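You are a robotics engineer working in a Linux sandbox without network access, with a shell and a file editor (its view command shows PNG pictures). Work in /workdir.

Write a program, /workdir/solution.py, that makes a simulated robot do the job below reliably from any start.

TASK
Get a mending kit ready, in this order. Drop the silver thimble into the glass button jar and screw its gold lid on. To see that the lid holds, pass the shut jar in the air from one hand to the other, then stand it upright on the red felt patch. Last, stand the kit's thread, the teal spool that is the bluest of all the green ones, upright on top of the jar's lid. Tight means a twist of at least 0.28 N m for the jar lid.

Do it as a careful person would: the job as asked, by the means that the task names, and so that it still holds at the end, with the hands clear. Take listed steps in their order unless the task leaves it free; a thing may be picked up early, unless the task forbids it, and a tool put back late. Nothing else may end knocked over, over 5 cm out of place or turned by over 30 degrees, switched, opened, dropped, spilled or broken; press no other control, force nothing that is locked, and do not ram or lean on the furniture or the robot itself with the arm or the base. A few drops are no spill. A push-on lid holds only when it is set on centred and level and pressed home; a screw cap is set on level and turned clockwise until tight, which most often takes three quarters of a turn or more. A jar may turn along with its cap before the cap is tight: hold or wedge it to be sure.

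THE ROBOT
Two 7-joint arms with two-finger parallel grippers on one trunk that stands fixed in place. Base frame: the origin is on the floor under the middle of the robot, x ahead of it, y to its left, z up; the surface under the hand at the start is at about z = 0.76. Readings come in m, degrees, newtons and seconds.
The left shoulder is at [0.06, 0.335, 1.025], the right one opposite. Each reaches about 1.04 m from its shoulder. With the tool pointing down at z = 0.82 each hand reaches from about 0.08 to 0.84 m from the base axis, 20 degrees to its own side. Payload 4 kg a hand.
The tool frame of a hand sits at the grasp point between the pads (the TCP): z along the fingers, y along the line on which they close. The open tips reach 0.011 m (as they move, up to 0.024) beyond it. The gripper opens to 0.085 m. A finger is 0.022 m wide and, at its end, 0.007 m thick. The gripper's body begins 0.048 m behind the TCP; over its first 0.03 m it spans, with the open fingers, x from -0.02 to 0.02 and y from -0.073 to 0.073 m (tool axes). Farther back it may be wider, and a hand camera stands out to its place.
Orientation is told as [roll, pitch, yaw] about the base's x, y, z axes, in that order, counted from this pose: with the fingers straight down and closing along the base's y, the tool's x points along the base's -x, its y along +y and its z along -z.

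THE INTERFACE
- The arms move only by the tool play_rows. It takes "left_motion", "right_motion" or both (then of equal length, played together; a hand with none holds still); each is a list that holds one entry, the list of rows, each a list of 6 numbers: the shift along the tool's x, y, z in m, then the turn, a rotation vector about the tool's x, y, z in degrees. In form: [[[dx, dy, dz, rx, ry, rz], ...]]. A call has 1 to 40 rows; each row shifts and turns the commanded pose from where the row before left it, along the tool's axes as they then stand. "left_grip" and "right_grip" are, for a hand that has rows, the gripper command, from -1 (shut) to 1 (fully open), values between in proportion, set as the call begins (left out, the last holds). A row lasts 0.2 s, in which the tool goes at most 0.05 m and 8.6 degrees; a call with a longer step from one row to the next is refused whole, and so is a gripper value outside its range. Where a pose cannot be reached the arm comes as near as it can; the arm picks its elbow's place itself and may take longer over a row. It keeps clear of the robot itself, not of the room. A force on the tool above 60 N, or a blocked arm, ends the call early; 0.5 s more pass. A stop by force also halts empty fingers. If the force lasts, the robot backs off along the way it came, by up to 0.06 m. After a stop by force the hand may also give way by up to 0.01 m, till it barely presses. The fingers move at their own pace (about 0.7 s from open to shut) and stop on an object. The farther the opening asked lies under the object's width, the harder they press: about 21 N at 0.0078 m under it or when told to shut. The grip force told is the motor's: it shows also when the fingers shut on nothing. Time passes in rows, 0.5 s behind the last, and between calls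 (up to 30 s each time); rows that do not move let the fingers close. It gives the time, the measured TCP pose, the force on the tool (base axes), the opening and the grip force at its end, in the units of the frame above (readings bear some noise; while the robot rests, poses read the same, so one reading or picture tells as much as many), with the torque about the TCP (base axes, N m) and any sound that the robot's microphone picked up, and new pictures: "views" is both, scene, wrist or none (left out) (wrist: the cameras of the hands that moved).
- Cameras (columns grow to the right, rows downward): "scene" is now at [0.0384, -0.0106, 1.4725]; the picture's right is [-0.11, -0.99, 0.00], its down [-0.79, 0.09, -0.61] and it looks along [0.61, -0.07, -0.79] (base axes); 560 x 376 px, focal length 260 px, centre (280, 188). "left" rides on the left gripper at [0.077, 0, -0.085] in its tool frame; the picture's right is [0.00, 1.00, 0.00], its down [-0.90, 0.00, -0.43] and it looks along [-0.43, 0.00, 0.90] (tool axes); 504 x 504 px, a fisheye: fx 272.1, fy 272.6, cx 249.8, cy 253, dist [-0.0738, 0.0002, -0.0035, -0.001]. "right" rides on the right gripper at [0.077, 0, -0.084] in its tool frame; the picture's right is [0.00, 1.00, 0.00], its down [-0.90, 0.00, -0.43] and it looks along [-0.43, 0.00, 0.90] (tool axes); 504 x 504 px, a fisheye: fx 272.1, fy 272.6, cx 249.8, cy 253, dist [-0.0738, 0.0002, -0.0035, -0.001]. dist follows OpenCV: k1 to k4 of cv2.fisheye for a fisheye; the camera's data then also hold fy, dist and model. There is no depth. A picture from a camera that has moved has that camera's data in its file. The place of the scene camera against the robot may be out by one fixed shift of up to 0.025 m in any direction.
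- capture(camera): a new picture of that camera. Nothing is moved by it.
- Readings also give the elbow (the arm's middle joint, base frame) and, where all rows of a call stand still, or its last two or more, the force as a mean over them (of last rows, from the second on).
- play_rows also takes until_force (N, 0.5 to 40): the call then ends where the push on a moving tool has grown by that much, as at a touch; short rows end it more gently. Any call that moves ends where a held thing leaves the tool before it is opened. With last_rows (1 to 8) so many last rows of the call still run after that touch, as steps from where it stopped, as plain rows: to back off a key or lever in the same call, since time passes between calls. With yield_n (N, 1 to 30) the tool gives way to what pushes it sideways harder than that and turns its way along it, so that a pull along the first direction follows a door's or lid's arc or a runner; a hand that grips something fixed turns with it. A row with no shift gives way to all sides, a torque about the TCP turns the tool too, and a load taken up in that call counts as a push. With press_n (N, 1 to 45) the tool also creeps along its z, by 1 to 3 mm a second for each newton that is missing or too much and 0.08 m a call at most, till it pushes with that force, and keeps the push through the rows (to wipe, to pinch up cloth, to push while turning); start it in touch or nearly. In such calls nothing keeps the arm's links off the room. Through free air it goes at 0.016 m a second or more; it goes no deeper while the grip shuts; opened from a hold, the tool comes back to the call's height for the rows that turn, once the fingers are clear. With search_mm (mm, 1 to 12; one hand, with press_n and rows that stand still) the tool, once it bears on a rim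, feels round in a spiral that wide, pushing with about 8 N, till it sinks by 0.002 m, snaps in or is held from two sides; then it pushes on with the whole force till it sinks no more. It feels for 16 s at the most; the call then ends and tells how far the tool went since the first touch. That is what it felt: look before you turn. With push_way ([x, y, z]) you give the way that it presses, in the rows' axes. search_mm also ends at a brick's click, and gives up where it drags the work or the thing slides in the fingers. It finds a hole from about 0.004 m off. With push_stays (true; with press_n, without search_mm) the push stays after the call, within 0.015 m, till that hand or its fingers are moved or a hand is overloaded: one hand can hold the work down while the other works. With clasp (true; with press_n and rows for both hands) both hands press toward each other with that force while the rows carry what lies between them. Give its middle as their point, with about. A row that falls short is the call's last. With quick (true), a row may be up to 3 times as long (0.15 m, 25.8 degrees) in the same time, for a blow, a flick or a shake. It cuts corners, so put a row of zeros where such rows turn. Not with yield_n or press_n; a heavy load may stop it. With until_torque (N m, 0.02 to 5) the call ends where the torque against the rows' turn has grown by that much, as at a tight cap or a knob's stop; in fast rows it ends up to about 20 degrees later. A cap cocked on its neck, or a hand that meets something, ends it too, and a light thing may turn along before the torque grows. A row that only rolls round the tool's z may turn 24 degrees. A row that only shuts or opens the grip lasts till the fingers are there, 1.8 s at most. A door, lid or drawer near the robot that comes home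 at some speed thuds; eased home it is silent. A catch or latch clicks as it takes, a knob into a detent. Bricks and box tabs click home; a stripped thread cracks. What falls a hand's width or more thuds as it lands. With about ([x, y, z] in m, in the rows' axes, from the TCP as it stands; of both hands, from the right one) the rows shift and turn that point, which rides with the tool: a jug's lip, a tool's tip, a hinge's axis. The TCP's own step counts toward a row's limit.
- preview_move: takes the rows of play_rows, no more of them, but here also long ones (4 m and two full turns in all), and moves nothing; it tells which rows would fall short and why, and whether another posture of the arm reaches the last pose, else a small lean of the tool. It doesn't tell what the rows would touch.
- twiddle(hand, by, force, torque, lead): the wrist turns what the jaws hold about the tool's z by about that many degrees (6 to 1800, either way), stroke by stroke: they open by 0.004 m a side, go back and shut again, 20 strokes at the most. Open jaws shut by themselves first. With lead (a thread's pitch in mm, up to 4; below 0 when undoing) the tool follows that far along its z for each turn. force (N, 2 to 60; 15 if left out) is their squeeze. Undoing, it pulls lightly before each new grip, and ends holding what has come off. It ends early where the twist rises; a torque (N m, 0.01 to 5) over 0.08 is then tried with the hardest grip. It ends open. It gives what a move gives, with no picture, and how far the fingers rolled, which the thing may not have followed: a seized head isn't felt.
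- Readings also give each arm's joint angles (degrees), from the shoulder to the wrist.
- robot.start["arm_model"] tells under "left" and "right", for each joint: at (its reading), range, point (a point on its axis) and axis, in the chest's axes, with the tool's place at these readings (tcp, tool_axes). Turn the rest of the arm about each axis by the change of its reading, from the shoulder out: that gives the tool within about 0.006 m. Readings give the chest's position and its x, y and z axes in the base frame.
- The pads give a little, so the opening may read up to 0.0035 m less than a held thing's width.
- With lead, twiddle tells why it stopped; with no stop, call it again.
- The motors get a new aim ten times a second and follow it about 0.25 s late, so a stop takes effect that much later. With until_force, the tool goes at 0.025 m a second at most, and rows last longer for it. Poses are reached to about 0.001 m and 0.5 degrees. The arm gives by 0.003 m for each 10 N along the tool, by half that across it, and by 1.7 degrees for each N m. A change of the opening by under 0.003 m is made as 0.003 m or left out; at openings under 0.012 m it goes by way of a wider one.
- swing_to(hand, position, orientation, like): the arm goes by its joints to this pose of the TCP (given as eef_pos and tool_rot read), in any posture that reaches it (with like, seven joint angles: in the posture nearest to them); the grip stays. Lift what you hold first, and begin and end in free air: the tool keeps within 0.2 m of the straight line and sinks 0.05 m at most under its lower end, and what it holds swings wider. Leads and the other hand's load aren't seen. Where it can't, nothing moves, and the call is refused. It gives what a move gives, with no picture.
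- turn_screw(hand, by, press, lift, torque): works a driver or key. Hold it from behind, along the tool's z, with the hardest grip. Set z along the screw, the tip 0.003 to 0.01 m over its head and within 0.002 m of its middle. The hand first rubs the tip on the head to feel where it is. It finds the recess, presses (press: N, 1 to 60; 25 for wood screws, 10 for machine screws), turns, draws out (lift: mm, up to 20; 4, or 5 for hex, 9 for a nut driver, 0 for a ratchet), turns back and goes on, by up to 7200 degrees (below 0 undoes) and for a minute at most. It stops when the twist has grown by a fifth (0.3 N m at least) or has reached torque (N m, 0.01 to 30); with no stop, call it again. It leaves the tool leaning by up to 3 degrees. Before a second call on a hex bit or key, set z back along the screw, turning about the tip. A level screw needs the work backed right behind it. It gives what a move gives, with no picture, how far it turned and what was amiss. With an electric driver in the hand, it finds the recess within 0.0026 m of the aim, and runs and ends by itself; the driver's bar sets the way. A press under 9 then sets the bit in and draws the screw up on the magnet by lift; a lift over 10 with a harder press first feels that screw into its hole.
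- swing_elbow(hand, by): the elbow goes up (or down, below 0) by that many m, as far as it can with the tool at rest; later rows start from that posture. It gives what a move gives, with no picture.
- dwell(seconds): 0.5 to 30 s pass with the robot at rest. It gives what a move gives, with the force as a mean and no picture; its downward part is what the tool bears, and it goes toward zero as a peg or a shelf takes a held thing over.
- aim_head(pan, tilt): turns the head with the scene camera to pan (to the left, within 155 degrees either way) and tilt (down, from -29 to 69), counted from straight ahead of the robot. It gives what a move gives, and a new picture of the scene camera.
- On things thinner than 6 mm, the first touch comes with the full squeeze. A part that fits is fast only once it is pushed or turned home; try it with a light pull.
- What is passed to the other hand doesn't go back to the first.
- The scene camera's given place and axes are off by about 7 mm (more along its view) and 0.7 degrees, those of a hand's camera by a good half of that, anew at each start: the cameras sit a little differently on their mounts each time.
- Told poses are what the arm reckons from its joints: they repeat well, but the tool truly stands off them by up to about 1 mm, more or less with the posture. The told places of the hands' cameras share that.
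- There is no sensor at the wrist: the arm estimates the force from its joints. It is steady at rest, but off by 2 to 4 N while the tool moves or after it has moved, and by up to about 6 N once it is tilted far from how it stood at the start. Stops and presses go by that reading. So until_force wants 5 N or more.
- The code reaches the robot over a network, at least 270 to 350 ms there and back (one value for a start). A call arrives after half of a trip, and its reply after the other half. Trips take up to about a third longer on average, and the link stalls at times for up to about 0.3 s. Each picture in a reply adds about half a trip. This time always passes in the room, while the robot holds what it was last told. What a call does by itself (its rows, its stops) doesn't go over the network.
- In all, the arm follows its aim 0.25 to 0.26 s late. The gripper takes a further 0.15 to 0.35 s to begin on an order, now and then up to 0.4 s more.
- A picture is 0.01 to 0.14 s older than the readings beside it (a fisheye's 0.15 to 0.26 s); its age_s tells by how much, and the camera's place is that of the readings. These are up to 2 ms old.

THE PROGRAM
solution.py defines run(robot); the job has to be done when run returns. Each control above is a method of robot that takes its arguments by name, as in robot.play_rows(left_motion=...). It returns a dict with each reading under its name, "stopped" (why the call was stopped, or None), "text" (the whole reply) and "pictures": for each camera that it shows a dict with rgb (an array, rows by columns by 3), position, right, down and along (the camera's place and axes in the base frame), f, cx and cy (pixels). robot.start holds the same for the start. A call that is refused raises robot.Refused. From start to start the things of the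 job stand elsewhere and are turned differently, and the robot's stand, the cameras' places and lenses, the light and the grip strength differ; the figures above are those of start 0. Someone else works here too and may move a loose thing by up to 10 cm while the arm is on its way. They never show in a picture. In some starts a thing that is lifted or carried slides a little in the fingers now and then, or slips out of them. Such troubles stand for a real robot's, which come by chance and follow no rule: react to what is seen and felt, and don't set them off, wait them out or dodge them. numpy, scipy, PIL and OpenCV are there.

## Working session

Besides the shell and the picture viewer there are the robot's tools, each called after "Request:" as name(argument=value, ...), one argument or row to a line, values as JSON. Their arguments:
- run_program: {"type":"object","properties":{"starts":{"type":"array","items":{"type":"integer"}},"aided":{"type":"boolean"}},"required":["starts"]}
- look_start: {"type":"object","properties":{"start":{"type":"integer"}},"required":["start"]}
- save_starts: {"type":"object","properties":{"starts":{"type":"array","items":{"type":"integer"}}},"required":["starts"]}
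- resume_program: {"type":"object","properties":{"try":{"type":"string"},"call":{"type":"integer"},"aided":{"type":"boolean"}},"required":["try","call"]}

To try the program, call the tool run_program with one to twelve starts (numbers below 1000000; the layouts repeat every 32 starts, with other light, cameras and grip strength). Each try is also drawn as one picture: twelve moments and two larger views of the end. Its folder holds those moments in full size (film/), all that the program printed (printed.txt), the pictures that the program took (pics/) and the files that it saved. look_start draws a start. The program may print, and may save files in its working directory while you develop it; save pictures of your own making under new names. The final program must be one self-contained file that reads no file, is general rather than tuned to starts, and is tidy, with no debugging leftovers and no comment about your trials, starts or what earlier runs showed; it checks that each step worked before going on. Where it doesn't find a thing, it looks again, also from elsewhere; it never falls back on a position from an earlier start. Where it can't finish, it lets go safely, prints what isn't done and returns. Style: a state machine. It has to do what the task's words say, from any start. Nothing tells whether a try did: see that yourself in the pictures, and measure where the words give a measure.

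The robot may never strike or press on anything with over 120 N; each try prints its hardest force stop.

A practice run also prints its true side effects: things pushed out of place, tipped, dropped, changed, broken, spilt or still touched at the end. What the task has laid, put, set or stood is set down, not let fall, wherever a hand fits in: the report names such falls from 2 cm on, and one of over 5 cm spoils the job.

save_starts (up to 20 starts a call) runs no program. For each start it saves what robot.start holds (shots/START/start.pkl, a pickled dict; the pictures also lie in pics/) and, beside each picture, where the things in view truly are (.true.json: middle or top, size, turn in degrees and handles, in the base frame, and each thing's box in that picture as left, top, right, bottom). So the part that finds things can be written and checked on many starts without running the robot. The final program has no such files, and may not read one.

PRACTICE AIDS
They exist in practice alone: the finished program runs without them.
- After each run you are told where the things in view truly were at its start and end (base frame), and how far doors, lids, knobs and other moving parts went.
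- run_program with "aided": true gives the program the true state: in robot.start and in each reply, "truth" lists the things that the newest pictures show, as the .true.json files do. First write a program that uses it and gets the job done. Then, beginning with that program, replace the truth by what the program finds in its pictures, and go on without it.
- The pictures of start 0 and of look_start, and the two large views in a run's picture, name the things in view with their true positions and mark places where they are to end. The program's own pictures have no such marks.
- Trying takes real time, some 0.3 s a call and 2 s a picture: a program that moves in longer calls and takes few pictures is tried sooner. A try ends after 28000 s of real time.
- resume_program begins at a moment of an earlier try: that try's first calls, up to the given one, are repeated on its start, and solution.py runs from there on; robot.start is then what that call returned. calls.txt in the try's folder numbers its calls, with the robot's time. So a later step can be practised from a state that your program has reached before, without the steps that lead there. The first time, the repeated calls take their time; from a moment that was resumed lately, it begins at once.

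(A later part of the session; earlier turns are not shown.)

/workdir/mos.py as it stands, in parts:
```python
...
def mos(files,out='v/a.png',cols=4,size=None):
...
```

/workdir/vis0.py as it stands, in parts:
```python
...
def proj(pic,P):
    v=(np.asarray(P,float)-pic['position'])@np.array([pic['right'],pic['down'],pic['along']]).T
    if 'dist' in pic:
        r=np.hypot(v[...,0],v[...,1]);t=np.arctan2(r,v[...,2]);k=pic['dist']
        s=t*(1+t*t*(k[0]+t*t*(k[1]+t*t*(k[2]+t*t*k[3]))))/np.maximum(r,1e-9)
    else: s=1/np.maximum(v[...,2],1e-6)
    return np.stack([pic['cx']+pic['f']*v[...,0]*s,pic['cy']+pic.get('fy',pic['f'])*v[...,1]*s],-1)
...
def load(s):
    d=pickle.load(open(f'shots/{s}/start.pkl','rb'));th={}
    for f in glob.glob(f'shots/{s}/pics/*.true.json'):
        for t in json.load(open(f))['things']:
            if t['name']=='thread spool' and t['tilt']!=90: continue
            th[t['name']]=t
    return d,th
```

```bash
cd /workdir && cat vis0.py kin.py mos.py tr.py; ls runs runs/011_start6
```

```text
import numpy as np,cv2,pickle,json,glob
def proj(pic,P):
    v=(np.asarray(P,float)-pic['position'])@np.array([pic['right'],pic['down'],pic['along']]).T
    if 'dist' in pic:
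        r=np.hypot(v[...,0],v[...,1]);t=np.arctan2(r,v[...,2]);k=pic['dist']
        s=t*(1+t*t*(k[0]+t*t*(k[1]+t*t*(k[2]+t*t*k[3]))))/np.maximum(r,1e-9)
    else: s=1/np.maximum(v[...,2],1e-6)
    return np.stack([pic['cx']+pic['f']*v[...,0]*s,pic['cy']+pic.get('fy',pic['f'])*v[...,1]*s],-1)
def top(pic,z,x0,x1,y0,y1,res):
    X,Y=np.meshgrid(np.arange(x1,x0,-res),np.arange(y1,y0,-res),indexing='ij')
    uv=proj(pic,np.stack([X,Y,np.full_like(X,z)],-1)).astype(np.float32)
    return cv2.remap(pic['rgb'],uv[...,0],uv[...,1],cv2.INTER_CUBIC)
def load(s):
    d=pickle.load(open(f'shots/{s}/start.pkl','rb'));th={}
    for f in glob.glob(f'shots/{s}/pics/*.true.json'):
        for t in json.load(open(f))['things']:
            if t['name']=='thread spool' and t['tilt']!=90: continue
            th[t['name']]=t
    return d,th
import numpy as np, pickle
from scipy.spatial.transform import Rotation as Rot
from scipy.optimize import least_squares
d=pickle.load(open('shots/0/start.pkl','rb'))
AM=d['arm_model']; CH=np.array(d['chest position'])
def rod(a,t):
    K=np.array([[0,-a[2],a[1]],[a[2],0,-a[0]],[-a[1],a[0],0]]);return np.eye(3)+np.sin(t)*K+(1-np.cos(t))*K@K
def fk(h,q):
    m=AM[h];R=np.eye(3);t=np.zeros(3);pts=[]
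    for i in range(7):
        p=np.array(m['point'][i]);a=np.array(m['axis'][i]);a=a/np.linalg.norm(a)
        pts.append(R@p+t+CH)
        Ri=rod(a,np.radians(q[i]-m['at'][i]));t=t+R@(p-Ri@p);R=R@Ri
    return R@np.array(m['tcp'])+t+CH,R@np.array(m['tool_axes']).T,pts
def ori(az,tilt,roll=0):
    a,t=np.radians([az,tilt])
    z=np.array([np.sin(t)*np.cos(a),np.sin(t)*np.sin(a),-np.cos(t)]);x=np.array([np.cos(t)*np.cos(a),np.cos(t)*np.sin(a),np.sin(t)])
    return np.array([x,np.cross(z,x),z]).T@rod([0,0,1],np.radians(roll))
def ik(h,p,R,q0=None):
    m=AM[h];rg=np.array(m['range']);q0=np.array(q0 if q0 is not None else [0,15,0,80,0,80,0.])
    def f(q):
        pp,RR,pts=fk(h,q)
        return np.r_[(pp-p)*1000,Rot.from_matrix(RR@R.T).as_rotvec()*300,q[2]*0.003, q[6]*0.001]
    best=None
    for q5 in (0,70,-70):
      for q6 in (60,-40):
        qq=q0.copy();qq[4]=q5;qq[5]=q6
        r=least_squares(f,qq,bounds=(rg[:,0]+3,rg[:,1]-3),max_nfev=60)
        e=np.linalg.norm(r.fun[:6])
        if best is None or r.cost<best[2]: best=(r.x,e,r.cost)
    return best[:2]
if __name__=='__main__':
    np.set_printoptions(precision=0,suppress=True,linewidth=200)
    for P in [(0.36,-0.05),(0.42,-0.24),(0.63,-0.12),(0.6,0.1),(0.41,0.136),(0.4,0.32),(0.43,0.48),(0.67,0.435),(0.58,0.41)]:
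        for az in (-90,-60,-30,0,45):
            q,e=ik('left',np.r_[P,0.80],ori(az,77))
            print(P,az,q,round(e,1))
    for P in [(0.908,0.089),(0.908,-0.011),(0.808,0.089),(0.95,0.15)]:
        for t in (20,30,40,50,60):
            q,e=ik('right',np.r_[P,0.785],ori(31,t))
            print('R',P,t,q,round(e,1))
import sys,cv2,numpy as np,glob
def mos(files,out='v/a.png',cols=4,size=None):
    ims=[]
    for f in files:
        im=cv2.imread(f) if isinstance(f,str) else f
        if size: im=cv2.resize(im,None,fx=size/im.shape[1],fy=size/im.shape[1],interpolation=cv2.INTER_AREA)
        im=im.copy()
        if isinstance(f,str): cv2.putText(im,f.split('/')[-1][:-4],(4,14),0,0.5,(0,255,255),1)
        ims.append(im)
    H=max(i.shape[0] for i in ims);W=max(i.shape[1] for i in ims)
    ims=[cv2.copyMakeBorder(i,0,H-i.shape[0],0,W-i.shape[1],0) for i in ims]
    while len(ims)%cols: ims.append(np.zeros_like(ims[0]))
    cv2.imwrite(out,np.vstack([np.hstack(ims[i:i+cols]) for i in range(0,len(ims),cols)]))
if __name__=='__main__':
    d=sys.argv[1];cols=int(sys.argv[2]);size=int(sys.argv[3])
    mos([f for n in sys.argv[4:] for f in sorted(glob.glob(f'{d}/pics/{int(n):03d}_*.png'))],cols=cols,size=size or None)
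import json,sys,glob,pickle
for s in range(32):
    th={}
    try:
        d=pickle.load(open(f'shots/{s}/start.pkl','rb'))
    except Exception: continue
    for f in glob.glob(f'shots/{s}/pics/*.true.json'):
        for t in json.load(open(f))['things']:
            if t['name'].startswith('button') and t['name']!='button jar': continue
            th[t['name']]=t
    print(s,d['left_eef_pos'],d['right_eef_pos'],d['chest position'],d['head pan, tilt'])
    for k,t in sorted(th.items()):
        if 'lever' in k: continue
        print('    ',k,t['centre'],t.get('size'),t.get('yaw'),t.get('tilt'),t.get('foot_top_z'))
runs:
002_start1
004_start0
005_start5
006_start5
007_start5
008_start1
009_start1
010_start0
010_start2
010_start3
011_start10
011_start11
011_start12
011_start4
011_start6
011_start7
011_start8
011_start9

runs/011_start6:
calls.txt
film
film.png
log.json
out.txt
pics
printed.txt
solution.py
```

```bash
cd /workdir && head -16 runs/011_start6/out.txt | cut -c1-260; python3 -c "
import json
for e in json.load(open('runs/011_start6/log.json'))[:8]:
    print(e['tag'],e['cam'],e['tcp'],e['w'],e['truth']['thimble']['centre'],e['truth']['thimble']['tilt'],e['truth']['button jar']['centre'])
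"; ls runs/011_start6/pics | grep png | head -12; echo; cut -c1-200 runs/011_start12/out.txt | head -60
```

```text
1 l  t6.3 err [-0.5  0.3 -1. ] 0.2 q [122, -22, 126, 92, 18, 75, -9] F [0.5, 1.2, 0.9] T [-0.12, 0.08, -0.07] w 0.0852 0.0 
2 l elbow t7.8  q [130, -19, 138, 92, 13, 74, -4] F [-1.8, 0.6, 1.6] T [0.04, -0.18, -0.02] w 0.0852 0.0 ['left hand out of reach, approached as far as the arm can: row 1']
4 r  t14.8 err [-0.4  0.4  1.5] 0.3 q [-13, 16, 6, 90, -2, 74, 8] F [-1.5, -0.2, -1.5] T [-0.07, -0.16, -0.08] w 0.0852 0.1 
5 r elbow t15.9  q [-13, 16, 6, 90, -2, 74, 8] F [-1.4, 0.1, -0.9] T [-0.11, -0.13, -0.04] w 0.0852 0.2 ['right hand out of reach, approached as far as the arm can: row 1']
7 l  t18.9 err [-0.2 -0.2 -0.6] 0.1 q [152, -36, 142, 102, 27, 52, -21] F [-1.6, 0.9, 1.5] T [0.0, -0.31, -0.08] w 0.0852 0.0 
9 l  t21.2 err [-0.5  0.4  0.4] 0.1 q [154, -44, 146, 106, 36, 41, -28] F [-1.9, 0.6, 0.5] T [-0.05, -0.28, -0.06] w 0.0504 0.1 
10 l grip t22.9  q [154, -44, 146, 106, 36, 41, -28] F [-1.9, 0.6, 0.7] T [-0.04, -0.28, -0.05] w 0.018 42.6 
11 l  t25.3 err [ 0.7 -0.2  0.1] 0.5 q [148, -32, 136, 98, 26, 60, -21] F [-0.2, 2.5, -0.6] T [-0.38, -0.03, -0.15] w 0.018 42.5 
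12 l  t28.4 err [ 5.5 76.5 -1.3] 8.7 q [175, -65, 88, 84, 66, 94, -48] F [0.1, 2.1, 2.2] T [-0.35, -0.04, -0.02] w 0.018 42.9 ['left hand out of reach, approached as far as the arm can: row 9 (row 9: joint 1 at its end (1 is at the shoulder); short by 0.01 m a
14 l  t29.9 err [ 5.7 75.9 37.1] 0.1 q [175, -63, 91, 84, 64, 91, -47] F [-0.4, 2.5, 1.7] T [-0.27, -0.09, -0.05] w 0.018 43.1 ['left hand out of reach, approached as far as the arm can: row 1 (row 1: joint 1 at its end (1 is at the shoulder); short by 0.009 m
16 l grip t31.7  q [175, -63, 91, 84, 64, 91, -47] F [-0.2, 2.5, 1.4] T [-0.27, -0.07, -0.05] w 0.03 0.0 ['heard: thud']
17 l  t33.3 err [ 6.4 75.2 -1.2] 0.2 q [175, -64, 91, 84, 64, 92, -47] F [0.2, 2.9, 1.4] T [-0.32, 0.09, -0.07] w 0.0852 0.2 ['left hand out of reach, approached as far as the arm can: row 1 (row 1: joint 1 at its end (1 is at the shoulder); short by 0.025 m a
19 l  t37.3 err [ 0.1  1.3 -0.9] 0.2 q [115, -55, 75, 92, 53, 101, -46] F [-2.3, 1.2, 1.2] T [-0.17, -0.39, -0.04] w 0.0852 0.1 
20 l  t39.7 err [ 0.7 -0.9  0.3] 0.2 q [149, -46, 78, 86, 46, 102, -44] F [-0.8, 3.3, 1.3] T [-0.49, -0.14, -0.02] w 0.0852 0.0 
21 l swing t49.2 [0.55   0.1199 1.0201] q [-16, 34, -8, 121, 83, -67, -25] F [0.1, -0.5, -0.4] T [0.36, 0.29, -0.07] w 0.0852 0.0 
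22 r  t52.6 err [-0.6 -0.1 -1.3] 0.3 q [26, 31, 4, 102, -2, 47, -72] F [-2.6, -0.5, -0.5] T [-0.04, -0.39, 0.09] w 0.0852 0.1 
park left [0.4598, 0.4501, 1.0292] 0.0852 [0.51, 0.335, 0.771] 0 [0.484, -0.038, 0.809]
park right [0.4597, -0.4497, 1.0312] 0.0852 [0.51, 0.335, 0.771] 0 [0.484, -0.038, 0.809]
thimble left [0.5098, 0.3348, 0.8664] 0.0852 [0.51, 0.335, 0.771] 0 [0.484, -0.038, 0.809]
jar left [0.4895, 0.0385, 0.9237] 0.018 [0.49, 0.039, 0.907] 2 [0.484, -0.038, 0.809]
release left [0.4897, 0.0379, 0.9231] 0.018 [0.491, 0.038, 0.907] 2 [0.484, -0.038, 0.809]
dropped left [0.4904, 0.0372, 0.9238] 0.0852 [0.661, 0.179, 0.768] 96 [0.484, -0.038, 0.809]
lid right [0.4694, -0.1501, 0.8587] 0.0852 [0.661, 0.179, 0.768] 96 [0.484, -0.038, 0.809]
lid held right [0.4501, -0.3787, 0.9307] 0.0544 [0.661, 0.179, 0.768] 96 [0.484, -0.038, 0.809]
000_left.png
000_right.png
000_scene.png
004_left.png
008_right.png
010_left.png
017_left.png
019_left.png
022_left.png
030_right.png
036_right.png
038_left.png

1 l  t6.4 err [-0.1  0.4 -0.5] 0.4 q [-5, 16, 16, 91, -5, 74, 12] F [2.0, -0.4, -0.6] T [0.13, 0.23, 0.06] w 0.0851 0.1 
2 l elbow t7.5  q [-5, 16, 16, 91, -5, 74, 12] F [2.0, -0.4, -0.7] T [0.11, 0.22, 0.06] w 0.0851 0.2 ['left hand out of reach, approached as far as the arm can: row 1']
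4 r  t14.6 err [0.3 0.  0.2] 0.3 q [128, -20, 135, 92, 14, 75, -5] F [-0.7, -0.4, -3.0] T [0.01, 0.03, 0.06] w 0.0851 0.0 
5 r elbow t16.3  q [138, -17, 151, 91, 8, 74, 2] F [-1.2, 0.4, -2.3] T [-0.12, -0.15, 0.08] w 0.0851 0.0 ['right hand out of reach, approached as far as the arm can: row 1']
7 r  t20.3 err [ 1.5  0.5 -1.3] 0.4 q [173, -38, 122, 112, 40, 54, -36] F [-0.8, -0.5, -1.2] T [0.13, -0.2, 0.09] w 0.0851 0.1 
9 r  t22.5 err [ 0.  -0.7 -0.4] 0.3 q [175, -49, 124, 117, 58, 48, -51] F [-1.9, -0.5, -1.3] T [0.01, -0.26, 0.11] w 0.0501 0.0 
10 r grip t24.2  q [175, -49, 124, 117, 58, 48, -51] F [-1.7, -0.4, -1.5] T [-0.04, -0.25, 0.1] w 0.0185 20.4 
11 r  t26.5 err [ 0.2 -0.2  0.4] 0.4 q [166, -38, 108, 108, 41, 65, -39] F [-1.1, 0.5, -3.2] T [-0.15, -0.08, -0.09] w 0.0185 20.2 
12 r  t28.4 err [ 0.   0.6 -1.4] 0.5 q [167, -50, 116, 81, 44, 77, -31] F [0.7, -0.3, -3.9] T [-0.12, 0.06, 0.08] w 0.0185 20.8 
14 r  t30.7 err [-0.2  0.8  0.1] 0.1 q [168, -52, 119, 84, 46, 72, -33] F [0.3, 0.0, -0.6] T [-0.03, 0.02, 0.23] w 0.0185 21.2 
16 r grip t32.7  q [168, -52, 119, 84, 46, 72, -33] F [0.2, 0.0, -0.4] T [-0.03, -0.03, 0.26] w 0.0305 0.0 ['heard: thud']
17 r  t34.4 err [ 0.   0.4 -0.1] 0.4 q [167, -49, 117, 82, 44, 76, -31] F [-0.9, -0.6, -1.5] T [-0.02, -0.15, 0.05] w 0.0851 0.0 
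19 r  t38.1 err [-0.3 -1.  -0.3] 0.1 q [114, -30, 106, 92, 29, 80, -20] F [-1.0, 0.0, -1.5] T [-0.06, -0.03, -0.08] w 0.0851 0.0 
20 l  t40.8 err [-0.2 -0.9 -0.5] 0.5 q [19, 14, 1, 85, 0, 81, 1] F [-0.1, 0.8, -1.9] T [-0.08, -0.03, 0.2] w 0.0851 0.1 
21 l swing t49.6 [0.5501 0.12   1.0199] q [-17, 35, -9, 121, 83, -67, -25] F [-0.5, -1.3, -0.9] T [0.09, -0.43, 0.32] w 0.0851 0.1 
22 r  t53.8 err [0.  1.  0.6] 0.5 q [139, -55, 101, 114, 55, 54, 17] F [-1.7, 0.8, -1.2] T [-0.05, -0.21, -0.04] w 0.0851 0.0 
24 r  t56.5 err [-0.1 -1.  -0.2] 0.3 q [143, -61, 111, 117, 67, 45, 11] F [0.4, -1.2, -0.2] T [0.19, -0.05, 0.18] w 0.0851 0.0 
25 r grip t58.7  q [143, -61, 111, 117, 67, 45, 11] F [0.5, -1.3, -0.2] T [0.18, -0.1, 0.13] w 0.0543 20.5 
26 r  t62.4 err [-0.3 -0.1  0.3] 0.4 q [110, -57, 85, 109, 47, 72, 42] F [-0.7, 0.2, -1.5] T [0.01, 0.05, 0.08] w 0.054 19.8 
28 l  t66.1 err [-0.4  0.3 -0.6] 0.3 q [37, 63, -8, 133, 2, -92, 7] F [-0.6, -0.7, 0.0] T [0.03, -0.23, 0.33] w 0.0851 0.1 
30 l  t69.1 err [-0.4  0.4 -0.4] 0.3 q [38, 68, -7, 115, 2, -79, 7] F [-0.3, 0.0, -0.6] T [0.06, -0.32, 0.2] w 0.0851 0.1 
31 l grip t71.3  q [38, 67, -7, 115, 2, -78, 7] F [1.4, -1.3, 0.0] T [0.17, -0.23, 0.06] w 0.0633 20.8 
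32 r  t74.8 err [-0.7  0.7 -1.1] 0.3 q [169, -44, 123, 85, 38, 72, -49] F [-1.6, -1.7, -2.1] T [0.19, -0.41, 0.16] w 0.054 19.5 
35 r  t77.1 err [ 0.5 -0.2  0.8] 0.3 q [170, -48, 126, 83, 40, 69, -49] F [-0.7, 1.3, -3.0] T [-0.32, 0.03, 0.05] w 0.054 19.8 
36 r touch t78.8 err [ 0.8  0.1 24.9] 0.2 q [170, -48, 126, 84, 41, 68, -49] F [2.0, -1.8, -3.0] T [0.18, 0.34, 0.0] w 0.054 20.6 ["stopped in row 4 (right hand): the force on the tool changed by as m
37 r search t82.2  q [170, -50, 126, 85, 42, 66, -49] F [0.2, -0.2, -0.6] T [0.09, 0.0, 0.07] w 0.0535 20.1 ['the right tool went since the first touch: [0.0009, -0.0006, -0.0104]', 'stopped in row 3 
39 r turn t87.5  q [176, -44, 140, 85, 30, 61, -131] F [-4.3, -3.6, 2.2] T [-0.02, -0.15, -0.09] w 0.0535 19.9 
-67.0
40 r grip t89.9  q [175, -45, 138, 86, 32, 61, -133] F [-0.7, -0.3, -1.6] T [0.08, -0.18, -0.13] w 0.068 0.1 
41 r  t93.4 err [ 3.3  2.3 -2.3] 0.5 q [167, -56, 114, 84, 52, 74, -57] F [-2.0, -1.6, -3.8] T [0.06, -0.25, 0.12] w 0.068 0.1 
42 r grip t95.4  q [167, -56, 114, 85, 52, 73, -57] F [0.3, -1.7, -3.4] T [-0.3, 0.15, -0.02] w 0.054 21.0 
43 r turn t99.9  q [173, -47, 133, 85, 36, 64, -136] F [-1.7, -5.7, 3.9] T [-0.25, 0.45, 0.02] w 0.054 20.7 
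-156.0
44 r grip t102.2  q [173, -47, 133, 85, 36, 64, -136] F [2.1, -0.8, -2.9] T [0.18, 0.32, -0.02] w 0.068 0.0 
45 r  t105.7 err [ 2.   2.9 -2.6] 0.4 q [166, -57, 112, 85, 53, 74, -58] F [-0.7, 1.2, -2.5] T [-0.26, 0.03, -0.08] w 0.0683 0.0 
46 r grip t107.9  q [166, -56, 113, 86, 53, 74, -58] F [-0.5, -1.7, -2.9] T [-0.35, 0.06, 0.0] w 0.0535 20.3 
47 r turn t112.3  q [173, -48, 131, 85, 38, 64, -137] F [-3.8, -5.2, 7.1] T [-0.06, -0.05, 0.36] w 0.054 20.7 
-242.0
48 r grip t114.7  q [172, -48, 131, 86, 38, 64, -137] F [-0.7, -0.5, -1.3] T [0.09, -0.09, 0.06] w 0.068 0.1 
49 r  t118.2 err [ 1.5  1.5 -2.6] 1.1 q [166, -58, 111, 85, 54, 75, -60] F [-0.3, -1.3, -3.0] T [0.14, 0.05, 0.09] w 0.068 0.1 
50 r grip t120.3  q [166, -58, 111, 85, 54, 75, -60] F [0.5, -0.6, -2.7] T [0.01, 0.19, 0.06] w 0.0535 20.8 
51 r turn t127.2  q [171, -49, 130, 86, 40, 66, -139] F [-6.2, -12.2, 4.1] T [-0.06, 0.12, 0.5] w 0.0501 16.9 
-246.0
52 r grip t130.0  q [171, -48, 129, 86, 40, 65, -138] F [-2.1, 1.5, -2.3] T [-0.17, -0.42, 0.2] w 0.068 0.1 
53 r  t133.5 err [ 3.7 12.6 -0.5] 1.3 q [166, -58, 109, 85, 56, 75, -61] F [-1.7, -0.4, -2.1] T [0.11, -0.19, -0.05] w 0.068 0.1 
54 r grip t135.7  q [166, -58, 109, 84, 56, 76, -61] F [-1.2, -5.5, 0.4] T [0.06, -0.01, 0.03] w 0.0535 20.7 
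55 r turn t140.9  q [170, -51, 124, 84, 44, 70, -124] F [-1.7, -1.5, -3.0] T [-0.09, -0.28, -0.02] w 0.0 15.8 ['stopped in row 16 (right hand): the held thing left the tool; the commanded pose is now 
-248.0
56 r grip t142.7  q [170, -51, 124, 84, 44, 70, -124] F [-1.6, -0.7, -1.5] T [0.12, -0.2, 0.07] w 0.0683 0.0 
57 r  t145.5 err [10.  -5.1  5. ] 1.8 q [165, -57, 111, 85, 55, 74, -74] F [15.5, -2.6, 4.2] T [-0.27, -0.16, -0.55] w 0.0692 1.2 
58 r grip t147.4  q [165, -57, 111, 86, 55, 74, -74] F [7.4, -2.2, 3.6] T [0.03, -0.03, 0.01] w 0.0 17.4 
59 r before t147.4  q [165, -57, 111, 86, 55, 74, -74] F [7.4, -2.2, 3.6] T [0.03, -0.03, 0.01] w 0.0 17.4 ['taken']
59 l before t147.4  q [36, 68, -8, 116, 3, -81, 6] F [-11.6, 0.9, 1.9] T [-0.06, -0.63, 0.34] w 0.0624 18.9 ['taken']
60 r turn t151.2  q [166, -54, 116, 86, 51, 72, -96] F [4.6, -3.7, 2.8] T [-0.09, -0.14, -0.07] w 0.0 16.9 
60 l  t151.2  q [36, 68, -8, 116, 3, -80, 6] F [-8.5, 2.2, 2.6] T [-0.09, -0.37, 0.25] w 0.0624 19.4 
-249.0
61 l grip t153.5  q [36, 68, -7, 117, 3, -81, 6] F [-2.3, 2.3, 0.1] T [-0.05, -0.34, 0.11] w 0.0848 0.1 
62 l  t154.8 err [ 6.1 -1.4  0.9] 0.4 q [37, 66, -8, 125, 2, -87, 7] F [-0.6, -0.3, -0.3] T [0.22, -0.4, 0.15] w 0.0848 0.0 
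63 r  t156.5 err [ 0.1 -0.4  0.6] 0.2 q [166, -51, 113, 81, 47, 78, -93] F [1.1, -1.1, -1.9] T [0.07, 0.18, -0.12] w 0.0 16.8 
```

```bash
cd /workdir && cat > data.py <<'EOF'
import json,glob,cv2,numpy as np,os
def loadpic(f):
    j=json.load(open(f[:-4]+'.json'))
    p={k:(np.array(v) if isinstance(v,list) else v) for k,v in j.items()}
    p['rgb']=cv2.imread(f)[...,::-1].copy();return p
def run(d):
    log=json.load(open(d+'/log.json'));fs=[f for f in sorted(glob.glob(d+'/pics/*.png')) if not os.path.basename(f).startswith('000')]
    out=[];i=0
    for e in log:
        while i<len(fs) and not fs[i].endswith(e['cam']+'.png'): i+=1
        if i>=len(fs): break
        e['file']=fs[i];i+=1;out.append(e)
    return out
RUNS=sorted(glob.glob('runs/010_*')+glob.glob('runs/011_*'))
EOF
cat runs/011_start6/pics/004_left.json; echo; python3 -c "
from data import *
from mos import mos
fs=[]
for d in RUNS:
    r=run(d)
    for e in r:
        p=loadpic(e['file'])
        assert np.abs(p['position']-e['position']).max()<1e-3,(d,e['tag'])
r=run('runs/011_start7')
print([ (e['tag'],e['cam']) for e in r])
mos([e['file'] for e in r[:12]],cols=4,size=400)
"
```

```text
{"position": [0.5346, 0.4643, 1.1124], "right": [0.1735, -0.9848, 0.003], "down": [-0.8888, -0.1553, 0.4311], "along": [-0.424, -0.0775, -0.9024], "f": 272.1, "cx": 249.8, "cy": 253.0, "fy": 272.6, "dist": [-0.0738, 0.0002, -0.0035, -0.001], "model": "fisheye", "age_s": 0.224}
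[('park', 'left'), ('park', 'right'), ('thimble', 'right'), ('jar', 'right'), ('release', 'right'), ('dropped', 'right'), ('lid', 'right'), ('lid held', 'right'), ('side', 'left'), ('ring', 'right'), ('ring', 'left'), ('seated', 'left'), ('shut', 'left'), ('air', 'left'), ('patch', 'left'), ('over patch', 'left'), ('stood', 'left'), ('mid', 'left'), ('spools', 'right'), ('spool', 'right'), ('spool held', 'right'), ('spool2', 'left'), ('over jar', 'left'), ('level', 'left'), ('after', 'left')]
```

View /workdir/v/a.png

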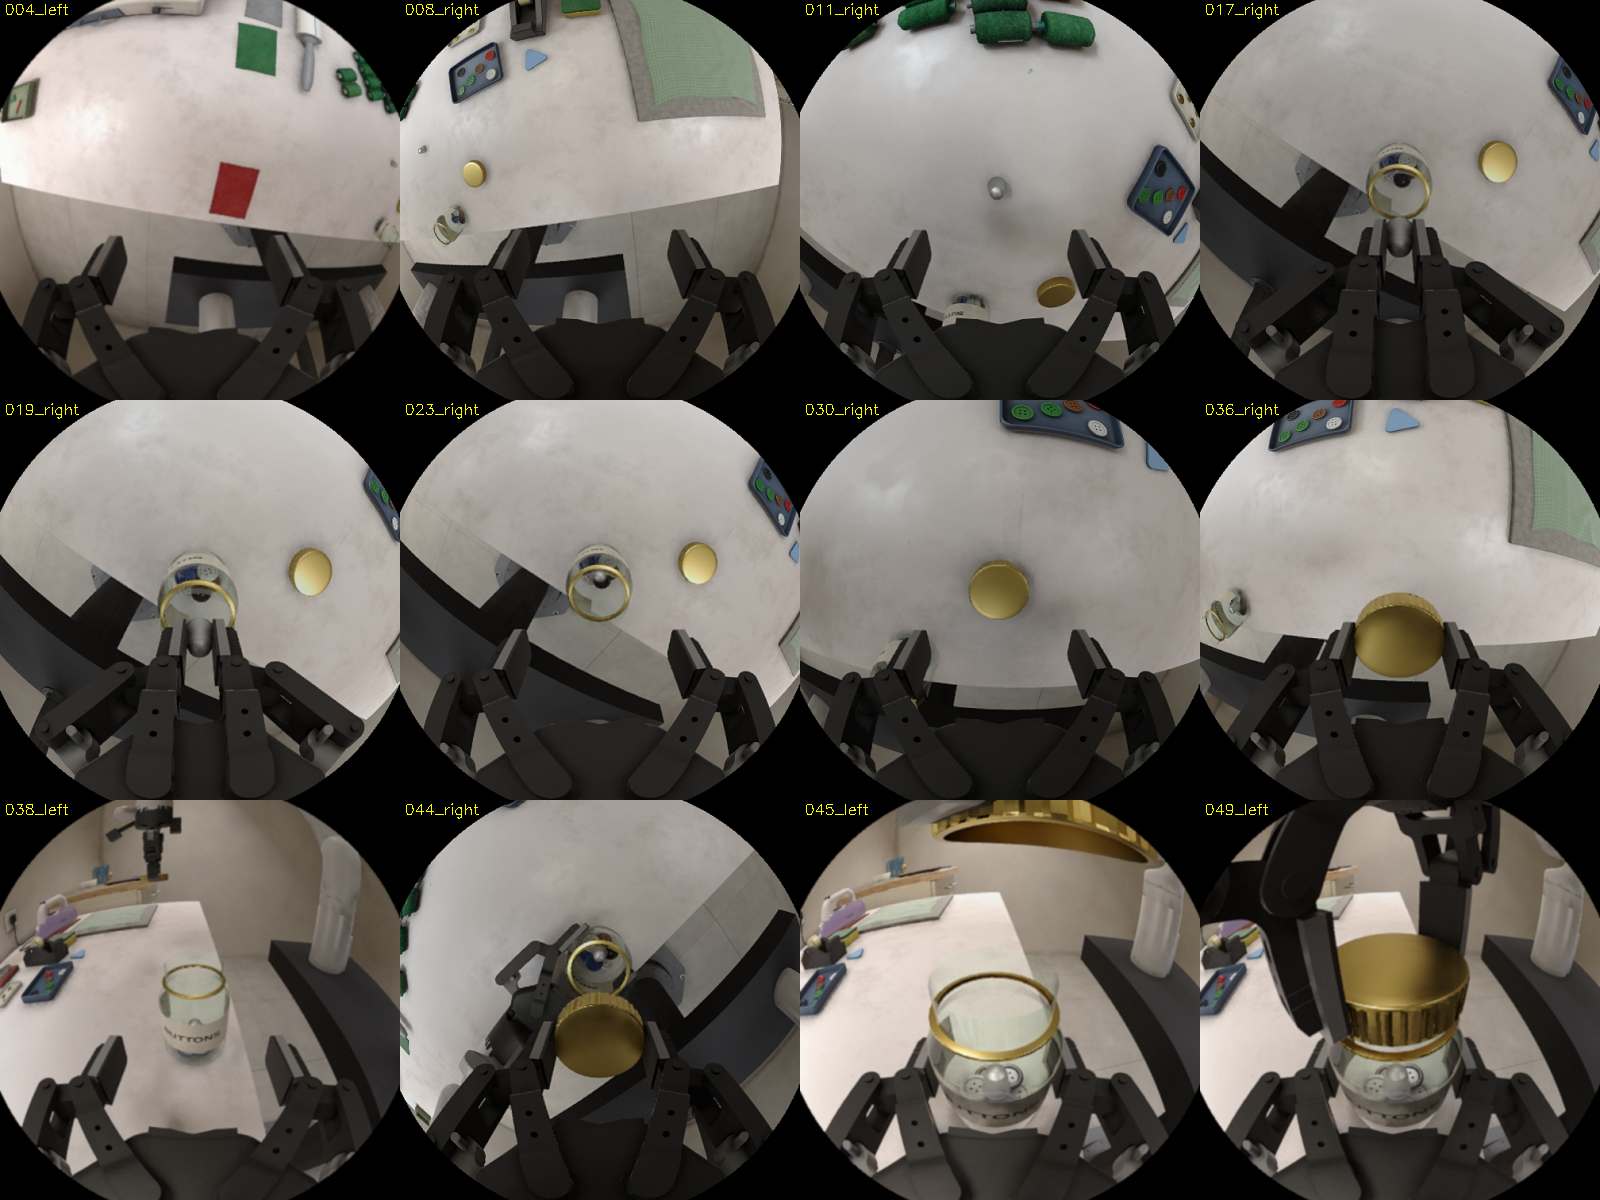

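```bash
cd /workdir && python3 -c "
from data import *
from mos import mos
r=run('runs/011_start7')
mos([e['file'] for e in r[13:25]],cols=4,size=400)
"
```

```text
(no output)
```

View /workdir/v/a.png

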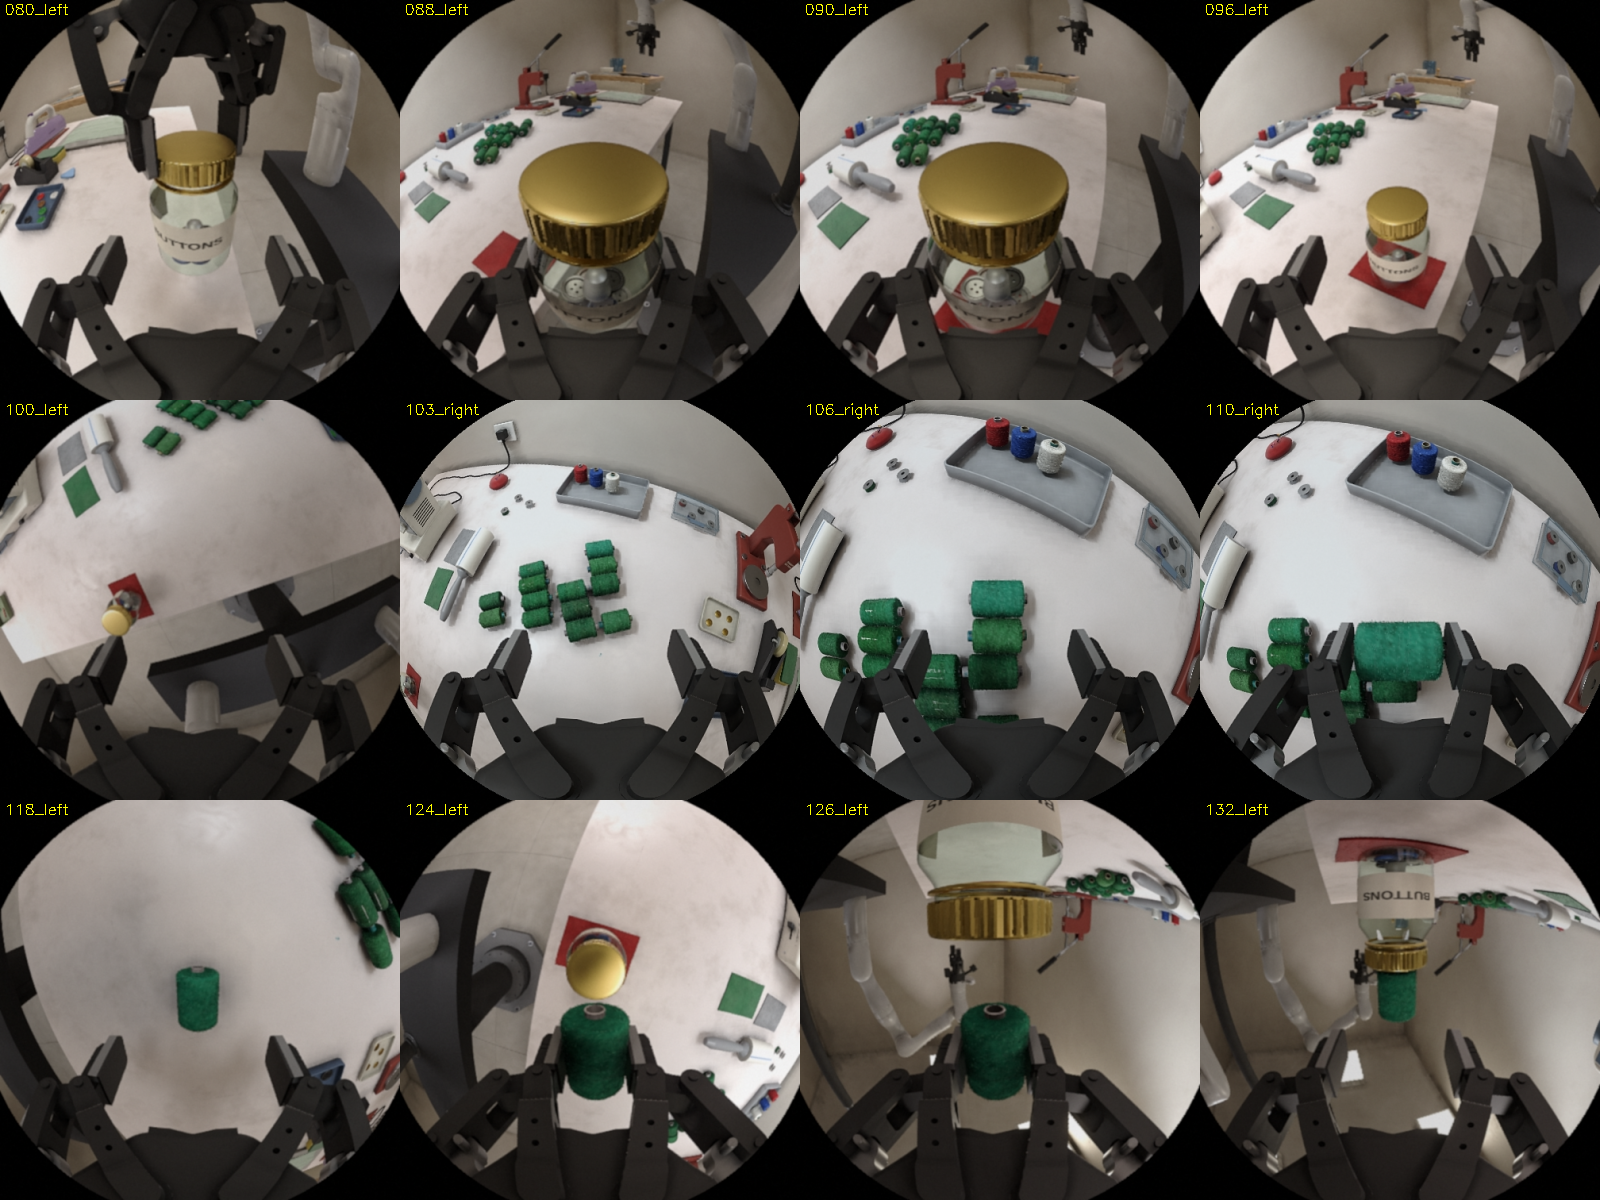

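```bash
cd /workdir && cat > crops.py <<'EOF'
import sys
from data import *
from vis0 import proj
from mos import mos
def crop(p,P,half,size=130):
    uv=proj(p,P);d=np.linalg.norm(P-p['position']);h=half/d*p['f']
    M=np.array([[size/2/h,0,size/2-uv[0]*size/2/h],[0,size/2/h,size/2-uv[1]*size/2/h]])
    return cv2.warpAffine(p['rgb'],M,(size,size),flags=cv2.INTER_CUBIC)[...,::-1]
if __name__=='__main__':
    ims=[]
    for tag,name,half in [('thimble','thimble',.03),('jar','button jar',.06),('dropped','button jar',.06),('lid','jar lid',.045),('side','button jar',.07),('ring','button jar',.06),('spool','thread spool',.06),('spool2','thread spool',.05),('over jar','jar lid',.05)]:
        for d in RUNS:
            e=[e for e in run(d) if e['tag']==tag]
            ims.append(crop(loadpic(e[0]['file']),np.array(e[0]['truth'][name]['centre'])+[0,0,0.02*(name=='button jar' and tag!='side')],half,140) if e else np.zeros((140,140,3),np.uint8))
    mos(ims,cols=len(RUNS))
EOF
python3 crops.py
```

```text
(no output)
```

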